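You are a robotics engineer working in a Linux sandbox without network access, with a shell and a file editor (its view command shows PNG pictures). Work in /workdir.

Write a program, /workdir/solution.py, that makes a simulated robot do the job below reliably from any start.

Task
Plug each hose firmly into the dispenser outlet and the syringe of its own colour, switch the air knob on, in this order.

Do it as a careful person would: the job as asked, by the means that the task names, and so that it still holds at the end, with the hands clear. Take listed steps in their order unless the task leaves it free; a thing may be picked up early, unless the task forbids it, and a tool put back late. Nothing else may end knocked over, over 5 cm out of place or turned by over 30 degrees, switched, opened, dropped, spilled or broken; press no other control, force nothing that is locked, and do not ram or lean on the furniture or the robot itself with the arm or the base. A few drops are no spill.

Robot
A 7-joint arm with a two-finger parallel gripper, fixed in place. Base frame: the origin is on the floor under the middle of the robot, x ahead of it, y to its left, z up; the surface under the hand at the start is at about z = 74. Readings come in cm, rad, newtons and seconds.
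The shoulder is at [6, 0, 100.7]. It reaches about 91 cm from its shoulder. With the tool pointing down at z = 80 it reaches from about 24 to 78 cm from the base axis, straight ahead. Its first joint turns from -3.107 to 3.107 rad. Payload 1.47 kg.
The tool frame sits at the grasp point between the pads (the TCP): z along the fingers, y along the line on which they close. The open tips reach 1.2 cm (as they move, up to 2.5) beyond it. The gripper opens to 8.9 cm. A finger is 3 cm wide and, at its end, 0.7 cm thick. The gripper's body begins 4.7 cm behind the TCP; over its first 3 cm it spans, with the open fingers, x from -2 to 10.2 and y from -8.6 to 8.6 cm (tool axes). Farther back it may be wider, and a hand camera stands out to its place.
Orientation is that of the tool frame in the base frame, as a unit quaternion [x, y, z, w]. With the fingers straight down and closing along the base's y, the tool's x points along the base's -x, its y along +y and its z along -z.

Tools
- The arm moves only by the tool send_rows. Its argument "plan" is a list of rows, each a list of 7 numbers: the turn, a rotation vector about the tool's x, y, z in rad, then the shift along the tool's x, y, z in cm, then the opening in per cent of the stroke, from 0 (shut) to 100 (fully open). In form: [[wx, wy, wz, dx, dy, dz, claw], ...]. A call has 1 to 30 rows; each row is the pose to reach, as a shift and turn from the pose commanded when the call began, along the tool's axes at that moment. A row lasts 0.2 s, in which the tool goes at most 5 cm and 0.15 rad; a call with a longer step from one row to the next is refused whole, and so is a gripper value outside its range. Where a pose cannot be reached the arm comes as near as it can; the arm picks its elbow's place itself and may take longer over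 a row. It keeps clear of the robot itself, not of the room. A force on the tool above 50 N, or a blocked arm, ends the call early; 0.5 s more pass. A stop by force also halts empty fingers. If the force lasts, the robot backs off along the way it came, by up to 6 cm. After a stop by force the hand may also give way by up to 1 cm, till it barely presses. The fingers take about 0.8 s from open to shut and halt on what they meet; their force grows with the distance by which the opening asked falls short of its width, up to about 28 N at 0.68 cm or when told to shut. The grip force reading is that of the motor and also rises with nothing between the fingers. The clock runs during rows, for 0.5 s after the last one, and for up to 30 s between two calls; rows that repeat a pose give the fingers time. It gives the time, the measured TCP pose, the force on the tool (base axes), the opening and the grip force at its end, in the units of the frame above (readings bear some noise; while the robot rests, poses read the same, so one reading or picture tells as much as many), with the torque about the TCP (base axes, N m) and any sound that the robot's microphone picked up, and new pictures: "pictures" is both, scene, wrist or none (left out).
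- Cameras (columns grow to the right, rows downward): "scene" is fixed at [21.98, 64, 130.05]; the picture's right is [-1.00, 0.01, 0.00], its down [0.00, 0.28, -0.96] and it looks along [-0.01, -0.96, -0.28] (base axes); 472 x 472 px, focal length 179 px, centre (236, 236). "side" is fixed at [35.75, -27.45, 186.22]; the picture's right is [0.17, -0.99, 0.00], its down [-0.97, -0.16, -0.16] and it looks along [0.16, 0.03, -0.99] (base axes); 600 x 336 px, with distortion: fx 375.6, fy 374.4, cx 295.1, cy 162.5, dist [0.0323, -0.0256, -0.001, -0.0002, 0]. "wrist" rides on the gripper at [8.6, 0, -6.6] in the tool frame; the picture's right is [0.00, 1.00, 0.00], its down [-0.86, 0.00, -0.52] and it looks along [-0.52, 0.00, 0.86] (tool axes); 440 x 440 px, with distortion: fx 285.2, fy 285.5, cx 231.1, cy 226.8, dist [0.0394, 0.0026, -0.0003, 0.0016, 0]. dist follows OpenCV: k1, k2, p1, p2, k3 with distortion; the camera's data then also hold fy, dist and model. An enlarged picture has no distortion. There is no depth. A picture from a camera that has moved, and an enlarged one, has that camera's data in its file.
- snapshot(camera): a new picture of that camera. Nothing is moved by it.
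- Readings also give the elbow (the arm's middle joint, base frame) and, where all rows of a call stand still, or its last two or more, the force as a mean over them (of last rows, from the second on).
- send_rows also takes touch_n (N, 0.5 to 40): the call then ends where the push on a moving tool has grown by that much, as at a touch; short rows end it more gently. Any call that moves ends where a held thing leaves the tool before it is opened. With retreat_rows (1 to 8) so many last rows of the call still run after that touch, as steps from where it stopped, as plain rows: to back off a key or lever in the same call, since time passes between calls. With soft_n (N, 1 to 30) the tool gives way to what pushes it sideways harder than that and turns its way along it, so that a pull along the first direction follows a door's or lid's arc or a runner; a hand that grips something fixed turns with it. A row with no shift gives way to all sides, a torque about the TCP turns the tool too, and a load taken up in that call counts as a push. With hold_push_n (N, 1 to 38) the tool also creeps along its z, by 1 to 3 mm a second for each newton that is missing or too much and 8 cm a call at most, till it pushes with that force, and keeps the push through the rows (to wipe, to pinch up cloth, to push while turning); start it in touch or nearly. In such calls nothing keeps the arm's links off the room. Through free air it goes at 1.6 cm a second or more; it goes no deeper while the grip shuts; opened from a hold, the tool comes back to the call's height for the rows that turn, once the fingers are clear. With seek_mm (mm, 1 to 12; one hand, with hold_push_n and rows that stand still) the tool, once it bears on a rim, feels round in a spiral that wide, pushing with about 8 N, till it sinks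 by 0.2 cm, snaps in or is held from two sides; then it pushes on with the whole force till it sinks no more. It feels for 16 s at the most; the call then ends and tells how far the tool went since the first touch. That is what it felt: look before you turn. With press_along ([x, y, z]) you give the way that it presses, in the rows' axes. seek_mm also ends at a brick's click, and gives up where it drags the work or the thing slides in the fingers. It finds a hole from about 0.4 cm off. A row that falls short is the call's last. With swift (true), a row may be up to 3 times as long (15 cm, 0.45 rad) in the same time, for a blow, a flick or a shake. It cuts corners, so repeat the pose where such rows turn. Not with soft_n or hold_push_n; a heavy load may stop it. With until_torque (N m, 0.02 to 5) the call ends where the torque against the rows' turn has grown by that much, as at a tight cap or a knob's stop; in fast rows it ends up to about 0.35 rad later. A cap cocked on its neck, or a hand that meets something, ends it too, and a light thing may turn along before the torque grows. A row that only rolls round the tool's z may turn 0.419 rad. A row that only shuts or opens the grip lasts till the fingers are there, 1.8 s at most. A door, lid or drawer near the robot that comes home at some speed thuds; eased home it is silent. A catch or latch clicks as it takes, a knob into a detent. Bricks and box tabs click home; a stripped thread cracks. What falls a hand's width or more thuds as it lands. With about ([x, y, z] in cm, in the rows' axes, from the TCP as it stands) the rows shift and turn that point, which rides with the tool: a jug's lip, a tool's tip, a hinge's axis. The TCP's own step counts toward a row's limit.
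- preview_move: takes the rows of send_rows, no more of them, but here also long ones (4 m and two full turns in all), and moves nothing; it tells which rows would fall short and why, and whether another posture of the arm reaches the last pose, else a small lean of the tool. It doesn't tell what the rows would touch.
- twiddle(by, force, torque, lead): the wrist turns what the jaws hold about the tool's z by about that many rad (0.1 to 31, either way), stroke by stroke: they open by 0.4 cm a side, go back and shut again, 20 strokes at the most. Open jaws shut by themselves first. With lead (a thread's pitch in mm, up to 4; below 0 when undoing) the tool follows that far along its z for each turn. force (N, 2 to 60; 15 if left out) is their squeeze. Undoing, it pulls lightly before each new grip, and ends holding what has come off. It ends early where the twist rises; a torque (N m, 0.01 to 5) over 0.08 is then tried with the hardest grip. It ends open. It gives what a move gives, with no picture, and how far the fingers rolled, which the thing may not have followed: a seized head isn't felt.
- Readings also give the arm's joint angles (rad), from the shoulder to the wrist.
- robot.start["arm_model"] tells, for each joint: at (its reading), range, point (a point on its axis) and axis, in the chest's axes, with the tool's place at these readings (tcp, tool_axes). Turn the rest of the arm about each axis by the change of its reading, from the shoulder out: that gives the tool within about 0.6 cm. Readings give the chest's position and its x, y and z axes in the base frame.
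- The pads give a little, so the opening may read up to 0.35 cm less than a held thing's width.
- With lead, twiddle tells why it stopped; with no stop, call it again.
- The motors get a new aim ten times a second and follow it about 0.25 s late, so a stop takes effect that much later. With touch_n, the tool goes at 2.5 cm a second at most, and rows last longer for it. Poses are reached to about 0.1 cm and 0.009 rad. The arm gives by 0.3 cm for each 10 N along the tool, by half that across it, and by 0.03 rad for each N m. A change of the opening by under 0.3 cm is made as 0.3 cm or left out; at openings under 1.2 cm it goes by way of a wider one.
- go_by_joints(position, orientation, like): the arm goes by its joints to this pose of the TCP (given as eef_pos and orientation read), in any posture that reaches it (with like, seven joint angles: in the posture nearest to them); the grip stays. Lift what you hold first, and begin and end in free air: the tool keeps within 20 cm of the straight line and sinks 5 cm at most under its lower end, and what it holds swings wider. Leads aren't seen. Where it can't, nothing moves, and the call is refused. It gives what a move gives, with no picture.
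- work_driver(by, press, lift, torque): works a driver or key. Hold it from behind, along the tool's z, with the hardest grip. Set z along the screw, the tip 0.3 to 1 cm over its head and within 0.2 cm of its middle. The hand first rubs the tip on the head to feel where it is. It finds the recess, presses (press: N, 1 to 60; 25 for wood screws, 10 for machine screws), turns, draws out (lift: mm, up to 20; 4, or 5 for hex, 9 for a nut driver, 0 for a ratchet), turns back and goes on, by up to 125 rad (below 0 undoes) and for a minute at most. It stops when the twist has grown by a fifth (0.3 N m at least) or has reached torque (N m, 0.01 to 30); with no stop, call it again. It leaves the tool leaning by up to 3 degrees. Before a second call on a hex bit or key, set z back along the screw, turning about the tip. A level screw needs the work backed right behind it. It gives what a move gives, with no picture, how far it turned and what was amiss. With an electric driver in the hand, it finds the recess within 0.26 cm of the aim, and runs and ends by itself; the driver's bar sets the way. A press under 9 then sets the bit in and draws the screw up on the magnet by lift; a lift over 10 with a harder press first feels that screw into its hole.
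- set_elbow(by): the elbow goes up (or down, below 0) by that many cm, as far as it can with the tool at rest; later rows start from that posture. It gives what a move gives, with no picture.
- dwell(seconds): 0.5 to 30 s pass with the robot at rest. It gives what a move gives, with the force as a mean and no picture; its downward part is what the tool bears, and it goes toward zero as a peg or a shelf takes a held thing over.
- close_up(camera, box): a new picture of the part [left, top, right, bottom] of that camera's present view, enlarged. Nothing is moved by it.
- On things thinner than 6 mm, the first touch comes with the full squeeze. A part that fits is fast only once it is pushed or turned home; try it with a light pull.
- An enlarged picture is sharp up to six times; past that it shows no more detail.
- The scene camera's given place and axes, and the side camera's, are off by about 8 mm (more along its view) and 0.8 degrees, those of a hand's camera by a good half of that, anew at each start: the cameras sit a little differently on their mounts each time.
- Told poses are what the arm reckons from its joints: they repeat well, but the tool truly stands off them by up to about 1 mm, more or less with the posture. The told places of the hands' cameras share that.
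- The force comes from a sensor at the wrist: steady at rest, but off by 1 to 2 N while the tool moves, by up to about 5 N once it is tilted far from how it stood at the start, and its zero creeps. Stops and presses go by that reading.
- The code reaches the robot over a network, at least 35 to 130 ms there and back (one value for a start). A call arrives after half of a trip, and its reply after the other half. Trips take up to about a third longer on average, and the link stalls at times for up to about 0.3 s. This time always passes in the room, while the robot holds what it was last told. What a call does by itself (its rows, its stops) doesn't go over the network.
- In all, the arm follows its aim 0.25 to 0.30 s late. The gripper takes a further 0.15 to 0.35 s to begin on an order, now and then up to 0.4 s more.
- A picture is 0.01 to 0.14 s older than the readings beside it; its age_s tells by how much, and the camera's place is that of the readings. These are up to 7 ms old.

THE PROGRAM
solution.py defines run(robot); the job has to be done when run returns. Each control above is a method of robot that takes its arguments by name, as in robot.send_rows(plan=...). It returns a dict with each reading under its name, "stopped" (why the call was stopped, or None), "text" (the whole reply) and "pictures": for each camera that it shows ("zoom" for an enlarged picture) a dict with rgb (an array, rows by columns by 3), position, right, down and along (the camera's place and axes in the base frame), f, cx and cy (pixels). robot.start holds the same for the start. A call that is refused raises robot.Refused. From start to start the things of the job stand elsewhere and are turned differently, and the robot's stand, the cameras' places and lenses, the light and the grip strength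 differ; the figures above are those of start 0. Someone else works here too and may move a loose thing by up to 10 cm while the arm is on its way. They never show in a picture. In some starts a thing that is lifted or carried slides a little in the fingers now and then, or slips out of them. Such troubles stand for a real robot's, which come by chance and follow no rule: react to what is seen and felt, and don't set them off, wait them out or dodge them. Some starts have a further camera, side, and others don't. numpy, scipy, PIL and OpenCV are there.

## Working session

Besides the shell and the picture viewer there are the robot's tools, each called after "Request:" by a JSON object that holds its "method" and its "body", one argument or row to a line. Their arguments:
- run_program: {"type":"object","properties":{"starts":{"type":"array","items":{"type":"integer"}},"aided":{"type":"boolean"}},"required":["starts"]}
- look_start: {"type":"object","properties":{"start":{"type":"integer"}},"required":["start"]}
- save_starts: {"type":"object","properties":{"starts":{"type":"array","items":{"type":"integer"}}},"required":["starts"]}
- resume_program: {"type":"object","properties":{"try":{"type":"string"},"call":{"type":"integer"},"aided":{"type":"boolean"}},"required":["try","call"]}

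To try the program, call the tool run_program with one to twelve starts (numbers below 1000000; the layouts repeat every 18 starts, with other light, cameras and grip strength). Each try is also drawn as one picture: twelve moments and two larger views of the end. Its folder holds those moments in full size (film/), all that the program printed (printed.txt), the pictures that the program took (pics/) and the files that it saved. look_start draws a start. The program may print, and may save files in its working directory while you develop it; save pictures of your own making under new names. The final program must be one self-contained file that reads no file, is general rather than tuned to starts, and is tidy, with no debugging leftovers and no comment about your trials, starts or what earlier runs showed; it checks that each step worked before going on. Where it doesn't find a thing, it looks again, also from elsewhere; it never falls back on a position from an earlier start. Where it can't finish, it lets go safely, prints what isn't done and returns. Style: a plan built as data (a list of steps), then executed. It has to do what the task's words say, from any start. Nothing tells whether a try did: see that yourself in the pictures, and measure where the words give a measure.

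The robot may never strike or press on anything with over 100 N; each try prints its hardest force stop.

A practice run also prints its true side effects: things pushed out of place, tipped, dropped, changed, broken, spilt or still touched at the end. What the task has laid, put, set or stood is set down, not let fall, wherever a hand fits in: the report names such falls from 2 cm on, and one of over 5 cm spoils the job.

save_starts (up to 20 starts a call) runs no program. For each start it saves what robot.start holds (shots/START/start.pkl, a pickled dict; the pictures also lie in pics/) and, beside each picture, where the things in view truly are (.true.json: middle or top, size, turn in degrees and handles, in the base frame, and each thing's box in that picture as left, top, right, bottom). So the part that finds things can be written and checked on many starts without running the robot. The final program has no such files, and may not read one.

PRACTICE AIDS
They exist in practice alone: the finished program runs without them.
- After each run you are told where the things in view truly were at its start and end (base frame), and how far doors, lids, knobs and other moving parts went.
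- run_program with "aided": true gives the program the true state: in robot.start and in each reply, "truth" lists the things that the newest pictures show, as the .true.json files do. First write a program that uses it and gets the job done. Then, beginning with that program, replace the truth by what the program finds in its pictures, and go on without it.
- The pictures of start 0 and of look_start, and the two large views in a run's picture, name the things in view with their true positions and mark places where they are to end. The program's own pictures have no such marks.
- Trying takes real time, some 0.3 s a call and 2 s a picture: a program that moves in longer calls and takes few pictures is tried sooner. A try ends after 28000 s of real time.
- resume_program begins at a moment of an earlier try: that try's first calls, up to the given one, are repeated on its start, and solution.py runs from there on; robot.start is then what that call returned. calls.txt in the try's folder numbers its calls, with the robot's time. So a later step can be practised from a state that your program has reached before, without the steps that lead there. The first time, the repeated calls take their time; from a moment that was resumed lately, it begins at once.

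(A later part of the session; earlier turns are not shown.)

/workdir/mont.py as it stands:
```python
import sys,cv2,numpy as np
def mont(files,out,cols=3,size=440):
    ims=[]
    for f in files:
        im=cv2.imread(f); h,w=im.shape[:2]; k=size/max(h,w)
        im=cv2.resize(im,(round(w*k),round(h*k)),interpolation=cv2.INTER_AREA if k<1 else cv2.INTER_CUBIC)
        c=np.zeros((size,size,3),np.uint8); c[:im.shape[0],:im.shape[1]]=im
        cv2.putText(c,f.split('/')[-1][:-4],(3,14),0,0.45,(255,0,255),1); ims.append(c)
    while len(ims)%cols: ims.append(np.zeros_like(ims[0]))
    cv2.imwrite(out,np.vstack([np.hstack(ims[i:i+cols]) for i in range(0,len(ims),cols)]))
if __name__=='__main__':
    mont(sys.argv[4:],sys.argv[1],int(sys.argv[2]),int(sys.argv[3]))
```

```bash
cd /workdir && cat src/d_job.py | tail -c +28900
```

```text
change.R) / DEG, round(match, 3), self.arm.width, 'tip', change([TIP, 0, 0]) - [TIP, 0, 0])  # DEV
        pickle.dump((view.image.astype(np.float16), view.focal, view.centre, view.camera.p, view.camera.R, (hand * self.held).p, (hand * self.held).R, pose.p, pose.R, colour, self.arm.width, hand.p, hand.R), open(f'hand_{int(self.arm.clock):04d}.pkl', 'wb'))  # DEV
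        return self.between_pads(hand.inverse() * pose), match

    def inspect(self, colour):
        """How the plug sits in the fingers now: as it was taken, or as it is seen to have slid."""
        if self.arm.width < 1.3:
            raise Mishap('the plug has slipped out')
        view = self.view_of_hand(colour)
        held, match = self.fit_held(view, colour, self.held, self.STEADY)
        if np.linalg.norm(held.p - self.held.p) < 0.07 and match > self.match - 0.025:
            return self.held
        rolls = (0.0,) if self.arm.width > 1.64 else (0.5, 0.25, -0.25)
        guess = held
        for spread, pitches in ((self.SLID, (0,)), (self.SWUNG, (0, -0.2, 0.2))):
            fits = [self.fit_held(view, colour, guess.varied(np.array([0, 0, 0, roll, pitch, 0])), spread)
                    for roll in rolls for pitch in pitches]
            held, match = max(fits, key=lambda fit: fit[1])
            if match > self.match - 0.015:
                break
        strayed = np.linalg.norm(held([TIP, 0, 0]) - self.held([TIP, 0, 0]))
        if match < 0.93 or abs(self.held.local(held.p)[2]) > 0.6 or strayed > 0.75:
            raise Mishap('the plug has slid too far in the fingers')
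        return held

    # -- plugging in

    def lined_up(self, socket, held, gap, aim=(0, 0)):
        """The hand's pose that has the pin in line with socket, that far before it."""
        style, way = STYLES[socket.kind], self.bench.way_in(socket)
        axes = self.bench.attitude(style.heading, style.pitch)
        axes = aligning(axes @ held.R[:, 0], way) @ axes
        target = socket.hole - gap * way + self.bench.seated(socket).R @ [0, *aim]
        return Pose(target - axes @ held([TIP, 0, 0]), axes)

    def bear(self, way, force, tip, start, zero, yielding):
        """One step towards pushing tip with that force along way, with the hand turned as at start.

        Across way, the hand either yields to what it feels or keeps to the line that it started on.
        """
        arm = self.arm
        lacking, lever, drift = -force * way - (arm.force - zero), arm.pose.R @ tip, np.zeros(3)
        if not yielding:
            lacking, drift = (lacking @ way) * way, np.cross(way, np.cross(arm.pose(tip) - start(tip), way))
        give = -arm.chain.compliance(arm.joints) @ np.r_[lacking, np.cross(lever / 100, lacking)]
        righting = 0.6 * spin_of(start.R @ arm.pose.R.T)
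        arm.nudge(100 * give[:3] - np.cross(righting, lever) - drift, give[3:] + righting)
        note('     ', force, self.bench.frame.R.T @ (arm.force - zero), self.bench.frame.R.T @ (arm.pose(tip) - self.dbg), arm.width)  # DEV
        return arm.pose(tip)

    def rock(self, way, reach):
        """Go to and fro across way, which frees a pin that is cocked in its hole."""
        arm = self.arm
        across = reach * unit(np.cross(way, arm.pose.R[:, 1]))
        arm.send([arm.pose + np.sin(phase) * across for phase in np.linspace(0, 2 * np.pi, 13)[1:]] + [arm.pose] * 2)

    def push(self, way, tip, forces, travel, entering):
        """Feel forward, then push harder step by step.

        Gives 'home' once the plug has snapped in and holds a light pull, 'rim' where the pin finds no
        hole and 'stiff' where the fingers slip or the forces run out. It ends with no load on the hand.
        """
        arm, outcome = self.arm, 'stiff'
        arm.nudge()
        zero, start, aimed = arm.force, arm.pose, arm.pose(tip)
        arm.sounds = ''
        for _ in range(7):
            if (zero - arm.force) @ way > 1.8:
                break
            arm.nudge(0.17 * way)
        else:
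            return 'rim'
        touch = arm.pose(tip)
        note('      touch', self.bench.frame.R.T @ (arm.force - zero), self.bench.frame.R.T @ (touch - self.dbg))  # DEV
        for force in forces:
            point = self.bear(way, force, tip, start, zero, yielding=entering)
            if not entering and force > 28 and 'snap' not in arm.sounds:
                self.rock(way, 0.35 if force < 33 else 0.6)
                note('      rocked', self.bench.frame.R.T @ (arm.force - zero), self.bench.frame.R.T @ (arm.pose(tip) - self.dbg), arm.width)  # DEV
            depth, astray = (point - touch) @ way, np.linalg.norm(np.cross(point - aimed, way))
            if force == 10:
                aimed = point
            if 'snap' in arm.sounds:
                outcome = 'home'
            elif entering and (depth < self.ENTRY.get(force, -np.inf) or astray > (0.45 if force <= 10 else 0.36)
                               or arm.width < 1.3):
                outcome = 'rim'
            if outcome != 'stiff' or depth > travel or astray > 0.7:
                break
        for force in (force - 3, 4, 0, -4, 0) if outcome == 'home' else (4, 0):
            self.bear(way, force, tip, start, zero, yielding=entering or force < 10)
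        return 'stiff' if 'pop' in arm.sounds else outcome

    def insert(self, socket):
        """Push the held plug into socket and let go of it."""
        arm, way = self.arm, self.bench.way_in(socket)
        self.dbg = socket.hole  # DEV
        self.carry(self.lined_up(socket, self.held, 2.5))
        for aim in self.AIMS:
            held = self.inspect(socket.colour)
            pose = self.lined_up(socket, held, 0.3, aim)
            if not self.pilot.admits(pose + 0.8 * way, arm.width, 0.0):
                raise Mishap('the hand has no room at the socket')
            arm.move(pose - 0.8 * way, pose, pace=0.8, turn=0.05)
            arm.nudge(pose.p - arm.pose.p)
            firm = np.linalg.norm(held.p - self.held.p) < 0.3
            outcome = self.push(way, held([TIP, 0, 0]), self.PUSHES if firm else self.PUSHES[:4], 0.65, entering=True)
            note(arm.clock, 'insert', socket, aim, outcome)  # DEV
            if outcome != 'rim':
                break
            arm.move(arm.pose - 2.5 * way, pace=0.5)
        else:
            raise Mishap('the pin does not find the hole')
        self.held = self.taken_at = None
        socket.state = 'home' if outcome == 'home' else 'started'
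        arm.open_to(3.2)

    def push_from_behind(self, socket):
        """Take the ferrule of a plug that is part way in, and push on the plug's shoulder. Gives the outcome."""
        arm, style, way = self.arm, STYLES[socket.kind], self.bench.way_in(socket)
        axes = self.bench.attitude(style.heading, style.shoulder_pitch)
        corner = axes @ [PAD, 0, reach_of_fingers(0.8)]
        past = unit(axes[:, 2] - (axes[:, 2] @ way) * way)
        beside = Pose(socket.hole - (BODY - 1.05) * way + 0.1 * past - corner, axes)
        if np.linalg.norm(beside.p - arm.pose.p) > 3:
            self.pilot.go(self.hover(beside))
            arm.open_to(3.2)
            arm.move(beside - 4 * axes[:, 2])
        arm.move(beside, pace=0.8, turn=0.06)
        for back in (1.8, 1.45):
            pose = beside - back * way
            arm.move(pose, pace=0.8)
            arm.nudge(pose.p - arm.pose.p)
            arm.open_to(0)
            note('   ferrule', arm.width)  # DEV
            if arm.width > 0.5:
                break
            arm.open_to(3.2)
        else:
            return 'rim'
        self.dbg = socket.hole  # DEV
        outcome = self.push(way, arm.pose.local(socket.hole), self.PUSHES_BEHIND, 1.0, entering=False)
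        note(arm.clock, 'behind', socket, outcome)  # DEV
        arm.open_to(3.2)
        if outcome == 'home':
            socket.state = 'home'
        return outcome

    def withdraw(self):
        """Back the open fingers away from a plug."""
        arm = self.arm
        arm.slide(arm.pose - 4 * arm.pose.R[:, 2], arm.pose + 10 * unit(0.4 * UP - arm.pose.R[:, 2]), pace=1.5)

    def examine(self, socket, pressed=False):
        """Look at socket, and correct its state where the pictures show the plug standing off or absent.

        A plug that was not heard to snap in counts as home only if it is flush and was pressed with full force.
        """
        seated, gaps = self.bench.seated(socket), []
        for place in self.PLUG_VIEWS[socket.kind]:
            view = self.view_from(seated.p, *place)
            if view is None:
                continue
            view.hidden |= view.outline(seated(corners((1.0, -2.0, -2.0), (4.0, 2.0, 2.0)))) | (view.image.max(2) < 25)
            fits = [fit_plug(view, socket.colour, seated.varied(np.array([-0.1, 0, 0, roll, 0, 0])), self.SEATED) for roll in (0, 0.5)]
            pose, match = max(fits, key=lambda fit: fit[1])
            note('   gap', socket, seated.local(pose.p), round(match, 2))  # DEV
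            pickle.dump((view.image.astype(np.float16), view.focal, view.centre, view.camera.p, view.camera.R, seated.p, seated.R, pose.p, pose.R, socket.colour, 0), open(f'gap_{int(self.arm.clock):04d}.pkl', 'wb'))  # DEV
            if match > 0.7:
                gaps.append(-seated.local(pose.p)[0])
                if gaps[-1] < self.FLUSH:
                    break
        if gaps:
            socket.state = 'home' if min(gaps) < self.FLUSH and (pressed or socket.state == 'home') else 'started'
        elif self.bare(socket):
            socket.state = 'empty'

    def bare(self, socket):
        """Whether the hole of socket is to be seen."""
        for place in (self.OUTLET_VIEWS if socket.kind == 'outlet' else self.SYRINGE_VIEWS)[:3]:
            view = self.view_from(socket.hole, *place)
            for pixel in find_holes(view, socket.colour) if view else []:
                if np.linalg.norm(pixel - view.project(socket.hole)) < 0.3 * view.scale(socket.hole):
                    return True
        return False

    def plug_in(self, kind, rank):
        """Bring a plug of its colour home in a socket."""
        socket, reason = self.bench.ranked(kind)[rank], 'it stays short of home'
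        for _ in range(10):
            if socket.state == 'home':
                return
            try:
                if socket.state == 'empty':
                    self.pick(socket)
                    self.insert(socket)
                pressed = socket.state == 'started' and self.push_from_behind(socket) == 'stiff'
                self.withdraw()
                if socket.state == 'started':
                    self.examine(socket, pressed)
            except Mishap as mishap:
                note(self.arm.clock, 'MISHAP', mishap)  # DEV
                reason = str(mishap)
                self.put_back()
        if socket.state != 'home':
            raise Failed(f'no plug is in the {socket}: {reason}')

    def check_plugs(self):
        """Look at all six plugs and put right those that are not home."""
        for _ in range(3):
            for socket in self.bench.sockets:
                self.examine(socket)
            if all(socket.state == 'home' for socket in self.bench.sockets):
                return
            for kind, rank in itertools.product(STYLES, range(len(COLOURS))):
                self.plug_in(kind, rank)

    # -- the air

    def turn_left(self):
        """The clockwise turn that the white bar on the knob still lacks to point at ON."""
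        knob = self.bench.knob
        for place in ((0, 31, 22), (30, 31, 26), (-30, 25, 26)):
            view = self.view_from(knob, *place)
            if view is None:
                continue
            top = view.outline([knob + 1.4 * towards(angle) for angle in np.arange(0, 6.3, 0.2)])
            light = view.image.min(2)
            bright = top & (light > (np.percentile(light[top], 99) + np.median(light[top])) / 2)
            bar = view.on_level(max(blobs(bright, 1), key=len, default=np.zeros((3, 2))), knob[2])
            _, extents, axes = np.linalg.svd(bar - bar.mean(0), full_matrices=False)
            if extents[0] > 2.5 * extents[1] and np.linalg.norm(bar.mean(0) - knob) > 0.3:
                heading = heading_of(axes[0] * np.sign(axes[0] @ (bar.mean(0) - knob)))
                return wrap(heading - self.bench.heading - self.bench.ON)
        raise Failed('the bar on the knob is not to be seen')

    def switch_on(self):
        """Turn the knob clockwise until its bar points at ON."""
        arm, bench = self.arm, self.bench
        loose = [str(socket) for socket in bench.sockets if socket.state != 'home']
        if loose:
            raise Failed('the air stays off, for no plug is home in the ' + ', '.join(loose))
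        left = self.turn_left()
        for _ in range(4):
            pose = Pose(bench.knob + (reach_of_fingers(3.0) - 1.0) * UP, bench.attitude(left / 2, 0))
            self.pilot.go(pose + 5 * UP)
            arm.open_to(5.0)
            arm.move(pose, pace=0.5, touch_n=4)
            arm.open_to(0)
            note('   knob width', arm.width, arm.force, left / DEG)  # DEV
            arm.slide(Pose(arm.pose.p, spin(-(left + 3 * DEG) * UP) @ arm.pose.R), turn=0.06, until_torque=1.0)
            note('   turned', arm.reply['ft_torque'], arm.force, arm.stopped)  # DEV
            arm.open_to(5.0)
            arm.move(arm.pose + 5 * UP, pace=1.5)
            left = self.turn_left()
            note('   left', left / DEG)  # DEV
            if left < 4 * DEG:
                self.air_on = True
                return
        raise Failed('the knob does not reach ON')

    def stand_clear(self):
        self.pilot.go(self.pilot.hub() + 8 * UP)


# ---------------------------------------------------------------------------- the plan

@dataclass(frozen=True)
class Step:
    aim: str
    action: object
    arguments: tuple = ()
    vital: bool = False     # nothing after it can be done without it


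def make_plan():
    ranks = list(enumerate(('first', 'second', 'third')))
    return [Step('find the dispenser and the syringes', Job.find_station, vital=True),
            Step('measure the holes and the knob', Job.measure_holes, vital=True),
            *[Step(f'bring the plug for the {name} syringe to the front', Job.unthread, (rank,)) for rank, name in ranks],
            *[Step(f'plug the {name} {kind}', Job.plug_in, (kind, rank)) for kind in STYLES for rank, name in ranks],
            Step('check all plugs', Job.check_plugs),
            Step('switch the air on', Job.switch_on),
            Step('take the hand clear', Job.stand_clear)]


def perform(job, step):
    """Do one step, again after a mishap. Gives None, or why it could not be done."""
    for _ in range(3):
        try:
            return step.action(job, *step.arguments)
        except Failed as failure:
            note(job.arm.clock, 'FAILED', step.aim, failure)  # DEV
            reason = failure
        with suppress(Failed):
            job.put_back()
        if not isinstance(reason, Mishap):
            break
    return reason


def run(robot):
    job, plan, undone = Job(robot), make_plan(), []
    for index, step in enumerate(plan):
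        reason = perform(job, step)
        if reason is not None:
            undone.append(f'{step.aim} ({reason})')
            if step.vital:
                undone += [later.aim for later in plan[index + 1:]]
                break
    if not job.air_on:
        print('Not done:', *undone, sep='\n  ')
```

```bash
cd /workdir && cat src/c_bench.py
```

```text
# ---------------------------------------------------------------------------- the bench

@dataclass(frozen=True)
class Style:
    """How the hand stands for one kind of socket. Headings count from the way into the outlets."""
    heading: float          # of the hand at the socket
    pick_pitches: tuple     # of the hand as it takes the plug, the best first
    pitch: float            # of the hand at the socket, after the best pick
    lead: float             # how far the fingers' front corner is ahead of the plug's middle
    shoulder_pitch: float   # of the hand as it pushes a plug from behind
    rest_heading: float     # the handiest way for the plug to lie


STYLES = {'outlet': Style(0.0, (12 * DEG,), 12 * DEG, 0.9, 45 * DEG, 80 * DEG),
          'syringe': Style(-170 * DEG, (52 * DEG, 43 * DEG, 34 * DEG), -38 * DEG, 1.3, -38 * DEG, -80 * DEG)}


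@dataclass(eq=False)
class Socket:
    kind: str
    colour: str
    hole: np.ndarray
    state: str = 'empty'    # then 'started' with a plug part way in, then 'home'

    @property
    def plugged(self):
        return self.state != 'empty'

    def __str__(self):
        return f'{self.colour} {self.kind}'


class Bench:
    """The dispenser, the syringes and what else the arm must keep clear of.

    Its frame stands under the knob: x leads into the outlets, y to the left, z is the height.
    """

    DISPENSER = [((-4.6, -11.6, 0), (5.5, 7.6, TABLE + 8.6)), ((-1.6, -13.8, 0), (1.6, 9.8, TABLE + 0.7)),
                 ((-1.6, -1.6, 0), (1.6, 1.6, TABLE + 11.3))]
    ON = -45 * DEG
    SILL_AND_WALL = [((-200, -200, 98.5), (-21, -45.5, 104)), ((-200, -200, 0), (200, -65, 300))]

    def __init__(self, knob, syringes, shoulder):
        self.knob, self.shoulder = knob, shoulder
        self.sockets = [Socket('syringe', colour, hole) for colour, hole in syringes.items()]
        self.settle()

    def settle(self):
        """Work out the frame and the obstacles from where the holes now are."""
        rows = [np.array([socket.hole for socket in self.of(kind)]) for kind in STYLES if self.of(kind)]
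        along = np.linalg.svd(np.vstack([row - row.mean(0) for row in rows])[:, :2])[2][0]
        inward = np.array([-along[1], along[0], 0])
        self.heading = heading_of(inward * np.sign(inward @ (self.knob - self.shoulder)))
        self.frame = Pose(self.knob * [1, 1, 0], spin(self.heading * UP))
        caps = self.frame.local([socket.hole for socket in self.of('syringe')])
        low, high = caps.min(0) * [1, 1, 0], caps.max(0) * [1, 1, 0]
        self.rack = [(low + [-3.6, -2.8, 0], high + [3.2, 3.5, TABLE + 0.45]),
                     (low + [-1.0, -5.0, 0], high + [1.6, 5.6, TABLE + 0.7]),
                     (low + [1.5, -2.8, 0], high + [2.7, 3.5, TABLE + 9.6])]
        self.columns = [(cap * [1, 1, 0] - [1.4, 1.7, 0], cap + [1.4, 1.7, 0]) for cap in caps]
        self.front = min(low[0], self.DISPENSER[0][0][0])

    def of(self, kind):
        return [socket for socket in self.sockets if socket.kind == kind]

    def ranked(self, kind):
        """The sockets of that kind, from the one nearest to the other kind outwards."""
        middle = np.mean([socket.hole for socket in self.sockets], axis=0)
        return sorted(self.of(kind), key=lambda socket: np.linalg.norm(socket.hole - middle))

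    def partner(self, socket):
        return next(other for other in self.sockets if other.colour == socket.colour and other is not socket)

    def way_in(self, socket):
        return -UP if socket.kind == 'syringe' else self.frame.R[:, 0]

    def attitude(self, heading, pitch):
        return attitude(self.heading + heading, pitch)

    def seated(self, socket):
        """The pose of a plug that is home in socket."""
        way = self.way_in(socket)
        return Pose(socket.hole - BODY / 2 * way, np.column_stack([way, self.frame.R[:, 1], np.cross(way, self.frame.R[:, 1])]))

    def plug_boxes(self):
        ends = [self.frame.local([socket.hole, socket.hole - 4.5 * self.way_in(socket)])
                for socket in self.sockets if socket.plugged]
        return [(end.min(0) - CORNER, end.max(0) + CORNER) for end in ends]

    def boxes(self):
        return self.DISPENSER + self.rack + self.columns + self.plug_boxes()

    def gap(self, points, boxes):
        """The least distance from points to boxes, below zero inside one."""
        boxes = np.array(boxes, float)
        local = self.frame.local(points)[:, None]
        beyond = np.maximum(boxes[:, 0] - local, local - boxes[:, 1])
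        return (np.linalg.norm(np.maximum(beyond, 0), axis=2) + np.minimum(beyond.max(2), 0)).min()

    def hide(self, view):
        """Blank out the coloured parts of the dispenser and the syringes in view, with their plugs."""
        shapes = [self.frame(corners(np.add(low, [-0.5, -0.5, TABLE + 2.2]), np.add(high, 0.5))) for low, high in self.columns]
        shapes += [self.frame(corners(low - 0.3, high + 0.3)) for low, high in self.plug_boxes()]
        shapes += [socket.hole + corners((-0.2, -2.1, -2.1), (0.2, 2.1, 2.1)) @ self.frame.R.T for socket in self.of('outlet')]
        for shape in shapes:
            view.hidden |= view.outline(shape)
        return view


class Canopy:
    """How high the hoses of those colours hang over each spot in front of the station, as views show it."""

    CELL = 0.6

    def __init__(self, bench, views=(), colours=()):
        self.frame = Pose(bench.frame([bench.front - 24, -46, TABLE + 3]), bench.frame.R)
        self.top = np.zeros((40, 100))
        cells = self.frame(np.moveaxis(np.indices((40, 100, 40)), 0, -1) * self.CELL)
        for colour in colours:
            labels, _ = ndimage.label(carve(views, colour, cells.reshape(-1, 3)).reshape(40, 100, 40), np.ones((3, 3, 3)))
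            hung = (labels > 0) & (np.bincount(labels.ravel())[labels] >= 15)
            self.top = np.maximum(self.top, (hung * cells[..., 2]).max(2))
        self.top = ndimage.grey_dilation(self.top, footprint=disc(2))

    def covers(self, points):
        cells = self.frame.local(points)[:, :2] / self.CELL
        return (ndimage.map_coordinates(self.top, cells.T, order=0) > points[:, 2] - 0.5).any()


@dataclass(frozen=True)
class Grip:
    """A grip on something that lies on the table. The fingers' lowest edge comes down over spot."""
    spot: np.ndarray
    heading: float
    pitch: float
    thickness: float = 2 * CORNER
    opening: float = 2.7
    height: float = 0.1

    def pose(self):
        axes = attitude(self.heading, self.pitch)
        lowest = axes @ [-PAD * np.sign(self.pitch), 0, reach_of_fingers(self.thickness)]
        return Pose(np.r_[self.spot[:2], TABLE + self.height] - lowest, axes)

    def resembles(self, other):
        return (np.linalg.norm(self.spot - other.spot) < 1.0 and abs(wrap(self.heading - other.heading)) < 10 * DEG
                and abs(self.pitch - other.pitch) < 3 * DEG and self.height == other.height)

    def footprint(self):
        """Points on the table that the fingers come down on or sweep over as they shut."""
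        tip = reach_of_fingers(self.opening)
        edge = self.pose()([[x, 0, z] for x in np.linspace(-PAD, PAD, 13) for z in np.linspace(tip - 2, tip, 9)])
        along = (edge[edge[:, 2] < TABLE + self.height + 0.7] - self.spot) @ towards(self.heading)
        across = np.arange(self.thickness / 2 + 0.2, self.opening / 2 + 0.85, 0.12)
        points = [[x, y, 0] for x in np.arange(along.min(), along.max(), 0.15) for y in (*across, *-across)]
        return Pose(np.r_[self.spot[:2], TABLE + HOSE / 2], spin(self.heading * UP))(points)


class Tangle:
    """What lies in the fingers' way round a plug, as one view shows it."""

    def __init__(self, view, plug):
        self.view = view
        self.all = view.clutter & ~view.outline(plug(PLUG_BODY * 1.15))
        self.plugs = np.any([view.thick(view.mask(colour)) for colour in COLOURS], axis=0) & self.all

    def share(self, mask, points):
        return self.view.sample(mask, points, outside=1).mean()

    def spares(self, grip):
        return self.share(self.plugs if grip.height > HOSE else self.all, grip.footprint()) < 0.012


def plug_grip(plug, style, pitch):
    """A grip with which a plug goes into a socket of that style."""
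    heading = heading_of(plug.R[:, 0])
    return Grip(plug.p + (style.lead - 2 * PAD * np.cos(pitch)) * towards(heading), heading, pitch)


def spare_grips(plug):
    """Grips on a plug that serve to shift it, the handiest first."""
    heading, grips = heading_of(plug.R[:, 0]), []
    for flip, pitch, ahead, skew in itertools.product((0, np.pi), np.array([0, -15, 12, 25, 40, 52, 56]) * DEG,
                                                      (0.0, 0.7, -0.7, 1.25), np.array([0, 15, -15]) * DEG):
        grip = Grip(plug.p + ahead * towards(heading), heading + flip + skew, pitch)
        cost = abs(pitch) + abs(ahead) + flip / 4 + 6 * abs(skew)
        grips.append((cost, grip))
        if abs(pitch) < 30 * DEG and not skew:
            grips.append((3 + cost + 3 * abs(pitch), replace(grip, height=HOSE + 0.06)))
    return [grip for _, grip in sorted(grips, key=lambda pair: pair[0])]


def hose_grips(hose, end):
    """Grips on the stretches of a hose, those near the point end and upright first."""
    grips = [Grip(point, along + flip, pitch, HOSE, 1.8) for point, along in hose for flip in (0, np.pi)
             for pitch in np.array([0, -15, 12, 25, 40]) * DEG if np.linalg.norm(point - end) > 3]
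    return sorted(grips, key=lambda grip: np.linalg.norm(grip.spot - end) + 4 * abs(grip.pitch))


class Pilot:
    """Takes the hand about the bench without touching anything."""

    HIGH = TABLE + 25

    def __init__(self, arm, bench):
        self.arm, self.bench, self.chain = arm, bench, arm.chain
        self.canopy = Canopy(bench)

    def clearance(self, pose, width, joints=None, held=None):
        """The room round the hand, the plug that it holds and, given the joints, the forearm."""
        hand = pose(hand_points(round(width, 1)))
        points = hand if held is None else np.vstack([hand, (pose * held)(np.vstack([PLUG_BODY, PLUG_PIN]))])
        bulk = hand[hand_points(round(width, 1))[:, 2] < -4.5]
        room = min(self.bench.gap(points, self.bench.boxes()), self.bench.gap(hand, self.bench.SILL_AND_WALL) - 1.5,
                   bulk[:, 2].min() - TABLE - 1.4)
        if joints is not None:
            elbow, wrist = self.chain.forward(joints)[1][[3, 5]]
            links = np.vstack([np.linspace(elbow, wrist, 8), np.linspace(wrist, pose([0, 0, -25]), 3)])
            room = min(room, self.bench.gap(links, self.bench.SILL_AND_WALL) - 7, self.chain.off_post(joints))
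        return room

    def passable(self, route, width, margin, held=None):
        """Whether the arm can follow the straight lines through route, with that much room or as much as at its ends."""
        joints = self.chain.posture(route[0])
        ends = [(pose.p, self.clearance(pose, width, held=held)) for pose in (route[0], route[-1])]
        for start, end in zip(route, route[1:]):
            for pose in self.chain.line(start, end, 2.0, 0.15):
                joints = None if joints is None else self.chain.solve(pose, joints, centring=2)
                needed = min(margin, *[room - 0.15 + 0.1 * np.linalg.norm(pose.p - point) for point, room in ends])
                if joints is None or self.clearance(pose, width, joints, held) < needed:
                    return False
        return True

    def snags(self, route, width, depth=30.0):
        """Whether the hand, back to that depth, comes under or against a hanging hose on the way through route."""
        hand = hand_points(width)[hand_points(width)[:, 2] > -depth]
        poses = itertools.chain(route[:1], *[self.chain.line(*leg, 1.5, 0.15) for leg in zip(route, route[1:])])
        return self.canopy.top.any() and any(self.canopy.covers(pose(hand)) for pose in poses)

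    def admits(self, pose, width, margin):
        if self.clearance(pose, width) < margin or abs(self.chain.heading(pose) - self.chain.bearing(pose.p)) > 172 * DEG:
            return False
        joints = self.chain.posture(pose)
        return joints is not None and self.clearance(pose, width, joints) >= margin

    def hub(self):
        return Pose(self.bench.frame([-19, -10, self.HIGH + 5]), self.bench.attitude(0, 10 * DEG))

    def exits(self, pose, width):
        """Poses in the open, straight above pose or towards the hub, from which the arm may swing."""
        raised = pose + max(0.0, self.HIGH - pose.p[2]) * UP
        inward = (self.hub().p - raised.p) * [1, 1, 0]
        for share, sink in ((0, 0), (0.3, 0), (0.6, 0), (0.3, 6), (1, 0), (0, -6), (0.6, 9), (1, 9)):
            candidate = raised + share * inward - sink * UP * (pose.p[2] < self.HIGH - sink)
            if self.admits(candidate, width, 2.0) and self.passable([pose, candidate], width, 1.5):
                yield candidate

    def reaches(self, pose, width):
        return next(self.exits(pose, width), None) is not None

    def swings_clear(self, start, end, width):
        path = [(self.chain.forward(joints)[0], joints) for joints in np.linspace(start, end, 14)]
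        floor = min(path[0][0].p[2], path[-1][0].p[2], self.HIGH) - 4
        return all(pose.p[2] > floor and self.clearance(pose, width, joints) > 1.5 for pose, joints in path)

    def go(self, goal):
        """Take the empty hand to goal, over the top of everything."""
        arm, width = self.arm, self.arm.width
        if np.linalg.norm(goal.p - arm.pose.p) < 0.3 and np.linalg.norm(spin_of(goal.R @ arm.pose.R.T)) < 0.02:
            return
        entry = next(self.exits(goal, width), None)
        if entry is None:
            raise Mishap('there is no free way to that place')
        leave = next(self.exits(arm.pose, width), arm.pose + 6 * UP)
        if np.linalg.norm(leave.p - arm.pose.p) > 1.5:
            arm.move(leave, pace=4.0)
        posture = self.chain.posture(entry)
        if not self.swings_clear(arm.joints, posture, width):
            note('   via hub')  # DEV
            arm.swing(self.hub(), self.chain.posture(self.hub()))
        arm.swing(entry, posture)
        if np.linalg.norm(goal.p - entry.p) > 0.1:
            arm.move(goal, pace=4.0)
```

```bash
cd /workdir && cat src/b_vision.py
```

```text
# ---------------------------------------------------------------------------- seeing

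STRENGTH = {'red': 0.25, 'yellow': 0.28, 'green': 0.15, 'blue': 0.2}


def camera_pose(picture):
    axes = np.column_stack([picture['right'], picture['down'], picture['along']])
    return Pose(np.array(picture['position'], float), spin(spin_of(axes)))


class View:
    """One picture without distortion, and the camera that took it."""

    def __init__(self, picture, mount, gain):
        self.image = cv2.GaussianBlur(np.asarray(picture['rgb'], np.float32), (0, 0), 0.7) * np.float32(gain)
        self.focal = picture['f']
        self.centre = np.array([picture['cx'], picture['cy']]) - 0.5
        self.told = camera_pose(picture)
        self.camera = self.told.varied(mount)
        self.hidden = np.zeros(self.image.shape[:2], bool)

    def project(self, points):
        local = self.camera.local(points)
        return self.focal * local[..., :2] / np.maximum(local[..., 2:], 0.5) + self.centre

    def rays(self, pixels):
        flat = (np.asarray(pixels, float) - self.centre) / self.focal
        rays = np.concatenate([flat, np.ones_like(flat[..., :1])], -1) @ self.camera.R.T
        return rays / np.linalg.norm(rays, axis=-1, keepdims=True)

    def on_level(self, pixels, height):
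        rays = self.rays(pixels)
        return self.camera.p + rays * (height - self.camera.p[2]) / np.minimum(rays[..., 2:], -1e-3)

    def scale(self, point):
        """Pixels per cm at point."""
        return self.focal / max(self.camera.local(point)[2], 0.5)

    def sample(self, image, points, outside=0):
        pixels = self.project(points).reshape(-1, 2)
        return ndimage.map_coordinates(np.float32(image), pixels.T[::-1], order=1, cval=outside)

    def outline(self, points):
        """The mask of the convex hull of points."""
        mask = np.zeros(self.hidden.shape, np.uint8)
        cv2.fillConvexPoly(mask, cv2.convexHull(np.int32(np.round(self.project(points)))), 1)
        return mask > 0

    @cached_property
    def chroma(self):
        red, green, blue = np.moveaxis(self.image, 2, 0)
        off_yellow = 2 * np.maximum(0, 0.6 * red - green) + 3 * np.maximum(0, green - red)
        return {'red': red - np.maximum(green, blue) - np.abs(green - blue),
                'yellow': np.minimum(red, green) - blue - off_yellow,
                'green': green - np.maximum(red, blue),
                'blue': blue - red}

    @cached_property
    def strength(self):
        return {colour: chroma / (self.image.max(2) + 12) for colour, chroma in self.chroma.items()}

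    def mask(self, colour):
        return (self.strength[colour] > STRENGTH[colour]) & ~self.hidden

    @cached_property
    def clutter(self):
        return np.any([self.mask(colour) for colour in COLOURS], axis=0)

    @cached_property
    def table_scale(self):
        return self.scale(self.on_level(np.array(self.hidden.shape) / 2, TABLE + FLAT))

    def bridged(self, colour):
        """The mask of that colour, carried on under the hoses that cross it."""
        mask = self.mask(colour)
        closed = cv2.morphologyEx(np.uint8(mask), cv2.MORPH_CLOSE, disc(0.55 * self.table_scale)) > 0
        return mask | closed & ndimage.binary_dilation(self.clutter & ~mask, iterations=3)

    def fill_glare(self, colour, width):
        """Carry that colour across washed-out stripes of that many pixels."""
        self.strength[colour] = ndimage.grey_closing(self.strength[colour] * ~self.hidden, size=(1, int(width) | 1))

    def thick(self, mask):
        """What in mask is thicker than a hose."""
        return cv2.morphologyEx(np.uint8(mask), cv2.MORPH_OPEN, disc(0.42 * self.table_scale)) > 0


class Eye:
    """The wrist camera."""

    def __init__(self, arm):
        picture = arm.robot.start['pictures']['wrist']
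        self.arm = arm
        self.seat = arm.pose.inverse() * camera_pose(picture)
        self.lens = View(picture, np.zeros(6), np.ones(3))
        self.mount = np.zeros(6)
        self.gain = np.ones(3)

    def aimed(self, target, distance, axes, above=0.0):
        """The hand's pose that shows target at that distance, and that angle above the middle."""
        sight = self.seat([0, -distance * np.sin(above), distance * np.cos(above)])
        return Pose(target - axes @ sight, axes)

    def hand_in(self, view):
        """Where the hand stood when view was taken."""
        return view.told * self.seat.inverse()

    def look(self, points=None, margin=3.0):
        """A picture of points with that margin round them, or of the whole view."""
        size = min(self.lens.hidden.shape)
        middle, half = np.full(2, size / 2), size // 2 - 1
        if points is not None:
            self.lens.camera = (self.arm.pose * self.seat).varied(self.mount)
            pixels = self.lens.project(points).reshape(-1, 2)
            spread = np.ptp(pixels, axis=0).max() / 2 + margin * self.lens.scale(np.reshape(points, (-1, 3)).mean(0))
            half = int(np.clip(spread, size / 12, half))
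            middle = np.clip((pixels.min(0) + pixels.max(0)) / 2, half, size - half)
        left, top = int(middle[0] - half), int(middle[1] - half)
        reply = self.arm.robot.close_up(camera='wrist', box=[left, top, left + 2 * half, top + 2 * half])
        self.truth = reply.get('truth')  # DEV
        return View(reply['pictures']['zoom'], self.mount, self.gain)

    def balance(self, view):
        """Set the colour gains so that the table in view comes out grey."""
        table = np.median(view.image[:len(view.image) * 6 // 10].reshape(-1, 3), axis=0)
        self.gain = self.gain * table.mean() / table
        view.image *= np.float32(table.mean() / table)


def disc(radius):
    radius = max(1, int(round(radius)))
    return cv2.getStructuringElement(cv2.MORPH_ELLIPSE, (2 * radius + 1, 2 * radius + 1))


def blobs(mask, least):
    """The pixels (column, row) of each patch of mask that has that many."""
    labels, _ = ndimage.label(mask)
    groups = ndimage.value_indices(labels, ignore_value=0).values()
    return [np.column_stack([columns, rows]) for rows, columns in groups if len(rows) >= least]


def find_holes(view, colour):
    """Middles of the uncoloured spots that lie within that colour, the largest first."""
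    chroma, found = view.chroma[colour], []
    vivid = view.mask(colour) & (chroma > 0.55 * ndimage.grey_closing(chroma, size=int(view.focal / 25) | 1))
    for pixels in blobs(ndimage.binary_fill_holes(vivid) & ~vivid, 3):
        (left, top), (right, bottom) = np.maximum(pixels.min(0) - 6, 0), pixels.max(0) + 7
        patch = chroma[top:bottom, left:right]
        core = np.zeros(patch.shape, bool)
        core[pixels[:, 1] - top, pixels[:, 0] - left] = True
        near = ndimage.binary_dilation(core, iterations=2)
        around = ndimage.binary_dilation(near, iterations=2) & ~near
        weight = np.clip(1.6 - 2 * patch / max(np.median(patch[around]), 1), 0, 1) * near
        if vivid[top:bottom, left:right][around].mean() > 0.85 and weight.sum() > 2:
            row, column = ndimage.center_of_mass(weight)
            found.append((weight.sum(), np.array([column + left, row + top])))
    return [middle for _, middle in sorted(found, key=lambda hole: -hole[0])]


def find_knobs(view):
    """Outlines of dark round things that stand on something blue, the largest first."""
    scale = view.focal / max(view.camera.p[2] - TABLE - 10, 10)
    brightness, found = view.image.max(2), []
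    for top in blobs(view.mask('blue'), 25 * scale ** 2):
        face = np.zeros(brightness.shape, np.uint8)
        cv2.fillConvexPoly(face, cv2.convexHull(np.int32(top)), 1)
        dark = face * (brightness < 0.62 * np.median(brightness[top[:, 1], top[:, 0]])) * ~view.mask('blue')
        dark = cv2.morphologyEx(cv2.morphologyEx(dark, cv2.MORPH_CLOSE, disc(0.25 * scale)), cv2.MORPH_OPEN, disc(0.4 * scale))
        for pixels in blobs(dark, 2.5 * scale ** 2):
            middle, sides, _ = cv2.minAreaRect(np.float32(pixels))
            if max(sides) < min(1.5 * min(sides), 5 * scale):
                found.append((np.array(middle), max(sides) / 2))
    return sorted(found, key=lambda knob: -knob[1])


def crossing(sightings):
    """The point nearest to the rays of (view, pixel) pairs, and by how much they miss it."""
    origins = np.array([view.camera.p for view, _ in sightings])
    across = np.array([np.eye(3) - np.outer(*[view.rays(pixel)] * 2) for view, pixel in sightings])
    point = np.linalg.lstsq(across.sum(0), np.einsum('nij,nj->i', across, origins), rcond=None)[0]
    return point, np.linalg.norm(np.einsum('nij,nj->ni', across, point - origins), axis=1).max()


def triangulate(sightings):
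    """All points above the table on which two sightings from different places agree, best first."""
    found = []
    for pair in itertools.combinations(sightings, 2):
        if np.linalg.norm(pair[0][0].camera.p - pair[1][0].camera.p) > 7:
            point, miss = crossing(pair)
            if miss < 0.9 and TABLE + 2 < point[2] < TABLE + 25:
                found.append((miss, point))
    return [point for _, point in sorted(found, key=lambda pair: pair[0])]


def row_of_three(candidates):
    """One point of each colour such that the three stand in a level row, or None."""
    for points in itertools.product(*[candidates[colour][:8] for colour in COLOURS]):
        points = np.array(points)
        extents = np.linalg.svd(points - points.mean(0), compute_uv=False)
        gaps = np.linalg.norm(points - np.roll(points, 1, axis=0), axis=1)
        if np.ptp(points[:, 2]) < 2.0 and extents[1] < 1.3 and gaps.min() > 3 and gaps.max() < 25:
            return dict(zip(COLOURS, points))
    return None


def adjust(sightings, points):
    """Fit the camera's mount and the points to (view, index, pixel) sightings; also give the misses."""
    def misses(values):
        for view in {sighting[0] for sighting in sightings}:
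            view.camera = view.told.varied(values[:6])
        places = values[6:].reshape(-1, 3)
        return np.array([(view.project(places[i]) - pixel) / view.scale(places[i]) for view, i, pixel in sightings])

    def residuals(values):
        return np.r_[misses(values).ravel() / 0.02, values[:3] / 0.4, values[3:6] / 0.008]

    values = least_squares(residuals, np.r_[np.zeros(6), np.ravel(points)], loss='soft_l1', f_scale=2).x
    return values[:6], values[6:].reshape(-1, 3), np.linalg.norm(misses(values), axis=1)


def depth_inside(view, points, pixels):
    """How many pixels each pixel lies within the picture of the hull of points."""
    shown = view.project(points)
    hull = shown[cv2.convexHull(np.float32(shown), returnPoints=False)[:, 0]]
    edges = np.roll(hull, -1, axis=0) - hull
    normals = np.column_stack([-edges[:, 1], edges[:, 0]]) / (np.linalg.norm(edges, axis=1, keepdims=True) + 1e-9)
    return (pixels @ normals.T - (hull * normals).sum(1)).min(1)


def fit_plug(view, colour, guess, spread):
    """Fit a plug's body to the colour in view. Gives its pose and how well the two overlap (0 to 1).

    spread is the doubt in guess along and about its axes.
    """
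    scale = view.scale(guess.p)
    coloured = np.clip(view.strength[colour] / STRENGTH[colour] - 0.5, 0, 1)
    covers = [PLUG_PIN, PLUG_TAIL] + [PLUG_FERRULE] * bool(guess.local(view.camera.p)[0] < -BODY)
    stride = max(1, int(scale / 40))
    unknown = view.hidden | ndimage.binary_dilation(view.clutter & ~view.mask(colour), iterations=2)
    grid = np.argwhere(~unknown[::stride, ::stride])[:, ::-1] * stride
    grid = grid[np.linalg.norm(grid - view.project(guess.p), axis=1) < 3.5 * scale]
    change, blur = np.zeros(6), 2.0
    for band, slack in ((1.0, 0.12), (0.5, 0.05), (0.25, 0.02), (0.12, 0.015)):
        pose = guess.varied(change)
        telling = np.all([depth_inside(view, pose(cover), grid) < 0 for cover in covers], axis=0)
        pixels = grid[telling & (np.abs(depth_inside(view, pose(PLUG_BODY), grid)) < max(band * scale, 3))]
        if len(pixels) < 20:
            return pose, 0.0
        seen = coloured[pixels[:, 1], pixels[:, 0]]
        weight = 2 * np.sqrt(blur / scale) * stride / (scale * max(slack, 0.4 / scale))

        def residuals(values):
            depth = depth_inside(view, guess.varied(values)(PLUG_BODY), pixels) / blur
            return np.r_[weight * (np.clip(0.5 + depth, 0, 1) - seen) * np.sqrt(1 + np.abs(depth)), values / spread]

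        change = least_squares(residuals, change, x_scale=np.minimum(spread, 0.1), max_nfev=15, ftol=1e-4).x
    pose = guess.varied(change)
    depth = depth_inside(view, pose(PLUG_BODY), grid[telling])
    seen = coloured[grid[telling, 1], grid[telling, 0]] > 0.5
    return pose, (seen & (depth > 0)).sum() / max(1, ((depth > 0) | seen & (depth > -0.4 * scale)).sum())


def lying(centre, heading):
    """The pose of a plug on the table."""
    return Pose(np.r_[centre[:2], TABLE + FLAT], spin(heading * UP))


def find_plugs(view, colour):
    """Poses of the plugs of that colour that lie on the table in view."""
    mask, found = view.mask(colour), []
    behind = np.array([[-x, y, -0.2] for x in np.arange(2.4, 3.5, 0.1) for y in np.arange(-0.6, 0.7, 0.1)])
    for pixels in blobs(view.thick(view.bridged(colour)), 1.2 * view.table_scale ** 2):
        points = view.on_level(pixels, TABLE + FLAT)
        length = np.linalg.svd(points - points.mean(0), full_matrices=False)[2][0]
        guess = max((lying(points.mean(0), heading_of(side * length)) for side in (1, -1)),
                    key=lambda pose: view.sample(mask, pose(behind)).mean())
        pose, match = fit_plug(view, colour, guess, np.array([1, 1, 0.06, 0.1, 0.04, 0.5]))
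        hose = view.sample(mask, pose(behind)).mean(), view.sample(mask, pose(behind * [-1, 1, 1])).mean()
        note('    blob', colour, pose.p, round(heading_of(pose.R[:, 0]) / DEG), 'overlap', round(match, 2), np.array(hose))  # DEV
        if match > 0.78 and max(hose) > 0.06 and abs(pose.p[2] - TABLE - FLAT) < 1.5:
            found.append(pose if hose[0] >= hose[1] else pose.varied(np.r_[np.zeros(5), np.pi]))
    return found


def find_hose(view, colour):
    """(point, heading) along the lone stretches of that colour's hose on the table."""
    mask, found = view.mask(colour), []
    for pixels in blobs(view.bridged(colour), 20):
        points = view.on_level(pixels[mask[pixels[:, 1], pixels[:, 0]]], TABLE + HOSE / 2)
        if len(points) < 20 or np.ptp(points, axis=0).max() < 8:
            continue
        for index in np.unique(np.round(points[:, :2] / 1.2), axis=0, return_index=True)[1]:
            near = points[np.linalg.norm(points - points[index], axis=1) < 1.3]
            if len(near) >= 12:
                _, extents, axes = np.linalg.svd(near - near.mean(0), full_matrices=False)
                extents = extents / np.sqrt(len(near))
                if extents[0] > 0.55 and extents[1] < 0.21:
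                    found.append((near.mean(0), heading_of(axes[0])))
    return found


def find_meetings(view, one, other):
    """Points on the table where the hoses of two colours touch or cross."""
    near = [ndimage.binary_dilation(view.mask(colour), disc(0.45 * view.table_scale)) for colour in (one, other)]
    return view.on_level(np.argwhere(near[0] & near[1])[:, ::-1], TABLE + HOSE)


def find_crossings(view, under, over):
    """Points on the table where the hose of one colour is cut in two by the other."""
    beside = ndimage.binary_dilation(view.mask(over), disc(0.3 * view.table_scale))
    pieces = [pixels[beside[pixels[:, 1], pixels[:, 0]]] for pixels in blobs(view.mask(under), 0.3 * view.table_scale ** 2)]
    ends, found = [view.on_level(pixels, TABLE + HOSE) for pixels in pieces if len(pixels)], []
    for one, other in itertools.combinations(ends, 2):
        gaps = np.linalg.norm(one[:, None] - other, axis=2)
        if gaps.min() < 4:
            found.append(one[gaps.min(1).argmin()])
    return found


def carve(views, colour, points):
    """Which of the points have that colour in all views that show them, and in two at least."""
    votes = []
    for view in views:
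        reach = disc(0.3 * view.scale(points.mean(0)))
        vote = np.where(view.clutter | (view.image.max(2) < 45), 0, -len(views))
        vote[ndimage.binary_dilation(view.mask(colour), reach)] = 1
        votes.append(view.sample(vote, points))
    return np.sum(votes, axis=0) > 1.5
```

```bash
cd /workdir && ls runs/030_start33 | head -80; cat lg.sh; cat hv.py; cat pat.py; cat offp.py
```

```text
cal.pkl
calls.txt
canopy_0449.png
canopy_0487.png
canopy_0680.png
canopy_0721.png
canopy_0761.png
canopy_0801.png
canopy_0841.png
canopy_0880.png
canopy_0918.png
canopy_0956.png
canopy_0994.png
canopy_1031.png
canopy_1070.png
canopy_1166.png
canopy_1203.png
canopy_1398.png
canopy_1437.png
canopy_1477.png
canopy_1515.png
canopy_1553.png
canopy_1674.png
canopy_1713.png
canopy_1752.png
canopy_1791.png
canopy_1829.png
canopy_1867.png
canopy_2019.png
film
film.png
gap_1123.pkl
gap_1126.pkl
gap_1129.pkl
gap_1133.pkl
gap_1136.pkl
gap_1141.pkl
gap_1147.pkl
gap_1153.pkl
gap_2000.pkl
gap_2003.pkl
gap_2006.pkl
hand_0218.pkl
hand_0224.pkl
hand_0271.pkl
hand_0278.pkl
hand_0349.pkl
hand_0356.pkl
hand_0403.pkl
hand_0411.pkl
hand_0505.pkl
hand_0513.pkl
hand_0530.pkl
hand_0548.pkl
hand_0566.pkl
hand_0585.pkl
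hand_0603.pkl
hand_0621.pkl
hand_0639.pkl
hand_1087.pkl
hand_1096.pkl
hand_1221.pkl
hand_1228.pkl
hand_1246.pkl
hand_1264.pkl
hand_1282.pkl
hand_1301.pkl
hand_1319.pkl
hand_1338.pkl
hand_1356.pkl
hand_1571.pkl
hand_1578.pkl
hand_1596.pkl
hand_1613.pkl
hand_1631.pkl
hand_1651.pkl
hand_1885.pkl
hand_1892.pkl
hand_1910.pkl
hand_1929.pkl
#!/bin/bash
# compact log
for d in "$@"; do echo "== $d"; grep -v '^      ' $d/log.txt | grep -v 'blob\|relook\|down \[\|^   width\|carry\|station\|heard: snap\|^ \[\|^  *\[\|True True\|via hub' | sed 's/the commanded pose.*//' | awk '!/inspect/ || ($0 !~ /0\.9[6-9]/)' | grep -v 'no view\|^adjust\|changed by as much\|knob width\|turned \|ferrule 0.[67]' | awk '!/gap/ || ($NF<0.9)' | cut -c1-140; done
import sys
exec(open('offp.py').read())
def load(f):
    im,fo,ce,cp,cR,gp,gR,pp,pR,col,w,hp,hR=pickle.load(open(f,'rb'))
    v=View.__new__(View); v.image=im.astype(np.float32); v.focal=fo; v.centre=ce; v.camera=Pose(cp,cR); v.hidden=np.zeros(im.shape[:2],bool)
    hand=Pose(hp,hR)
    finger = corners((-1.6, w / 2 - 0.1, -3), (1.6, 2.5, reach_of_fingers(w)))
    for side in (1, -1): v.hidden |= v.outline(hand(finger * [1, side, 1]))
    v.hidden |= v.image.max(2) < 25
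    return v,Pose(gp,gR),Pose(pp,pR),col,w
if __name__=='__main__':
  tiles=[]
  for f in sys.argv[1:]:
    v,g,p,col,w=load(f)
    a=np.uint8(np.clip(v.image*1.3,0,255))[:,:,::-1].copy()
    m=np.uint8(v.mask(col))*200+np.uint8(v.hidden)*70; m=cv2.cvtColor(m,cv2.COLOR_GRAY2BGR)
    for im in (a,m):
        cv2.polylines(im,[cv2.convexHull(np.int32(v.project(g(PLUG_BODY))))],True,(255,255,0),1)
        cv2.polylines(im,[cv2.convexHull(np.int32(v.project(p(PLUG_BODY))))],True,(255,0,255),1)
    tiles.append(np.vstack([cv2.resize(a,(330,330)),cv2.resize(m,(330,330))]))
  cv2.imwrite('m.png',np.hstack(tiles))
import sys,glob,json,subprocess,re
# pat.py run cols size t1 t2 ... : pictures taken nearest to these times
d=sys.argv[1]; calls=[l.split() for l in open(d+'/calls.txt') if re.match(r'\d+ ',l)]
ts=[float(c[1]) for c in calls if c[3]=='close_up']; fs=sorted(glob.glob(d+'/pics/*zoom.png'))
ts=ts[-len(fs):]
sel=[fs[min(range(len(ts)),key=lambda i:abs(ts[i]-float(t)))] for t in sys.argv[4:]]
print(sel); subprocess.run(['python','mont.py','m.png',sys.argv[2],sys.argv[3],*sel])
import pickle, types
exec(open('src/a_base.py').read()); exec(open('src/b_vision.py').read()); exec(open('src/c_bench.py').read()); exec(open('src/d_job.py').read())
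def note(*a): pass
class FakeRobot:
    class Refused(Exception): pass
    def __init__(s,n): s.start=pickle.load(open(f'shots/{n}/start.pkl','rb'))
def mkjob(n,cal):
    job=Job(FakeRobot(n))
    mount,gain,knob,socks=pickle.load(open(cal,'rb'))
    job.bench=Bench(knob,{c:h for k,c,h in socks if k=='syringe'},job.arm.chain.shoulder)
    job.bench.sockets+=[Socket(k,c,h) for k,c,h in socks if k=='outlet']
    job.bench.settle(); job.pilot=Pilot(job.arm,job.bench); job.eye.mount=mount; job.eye.gain=gain
    return job
```

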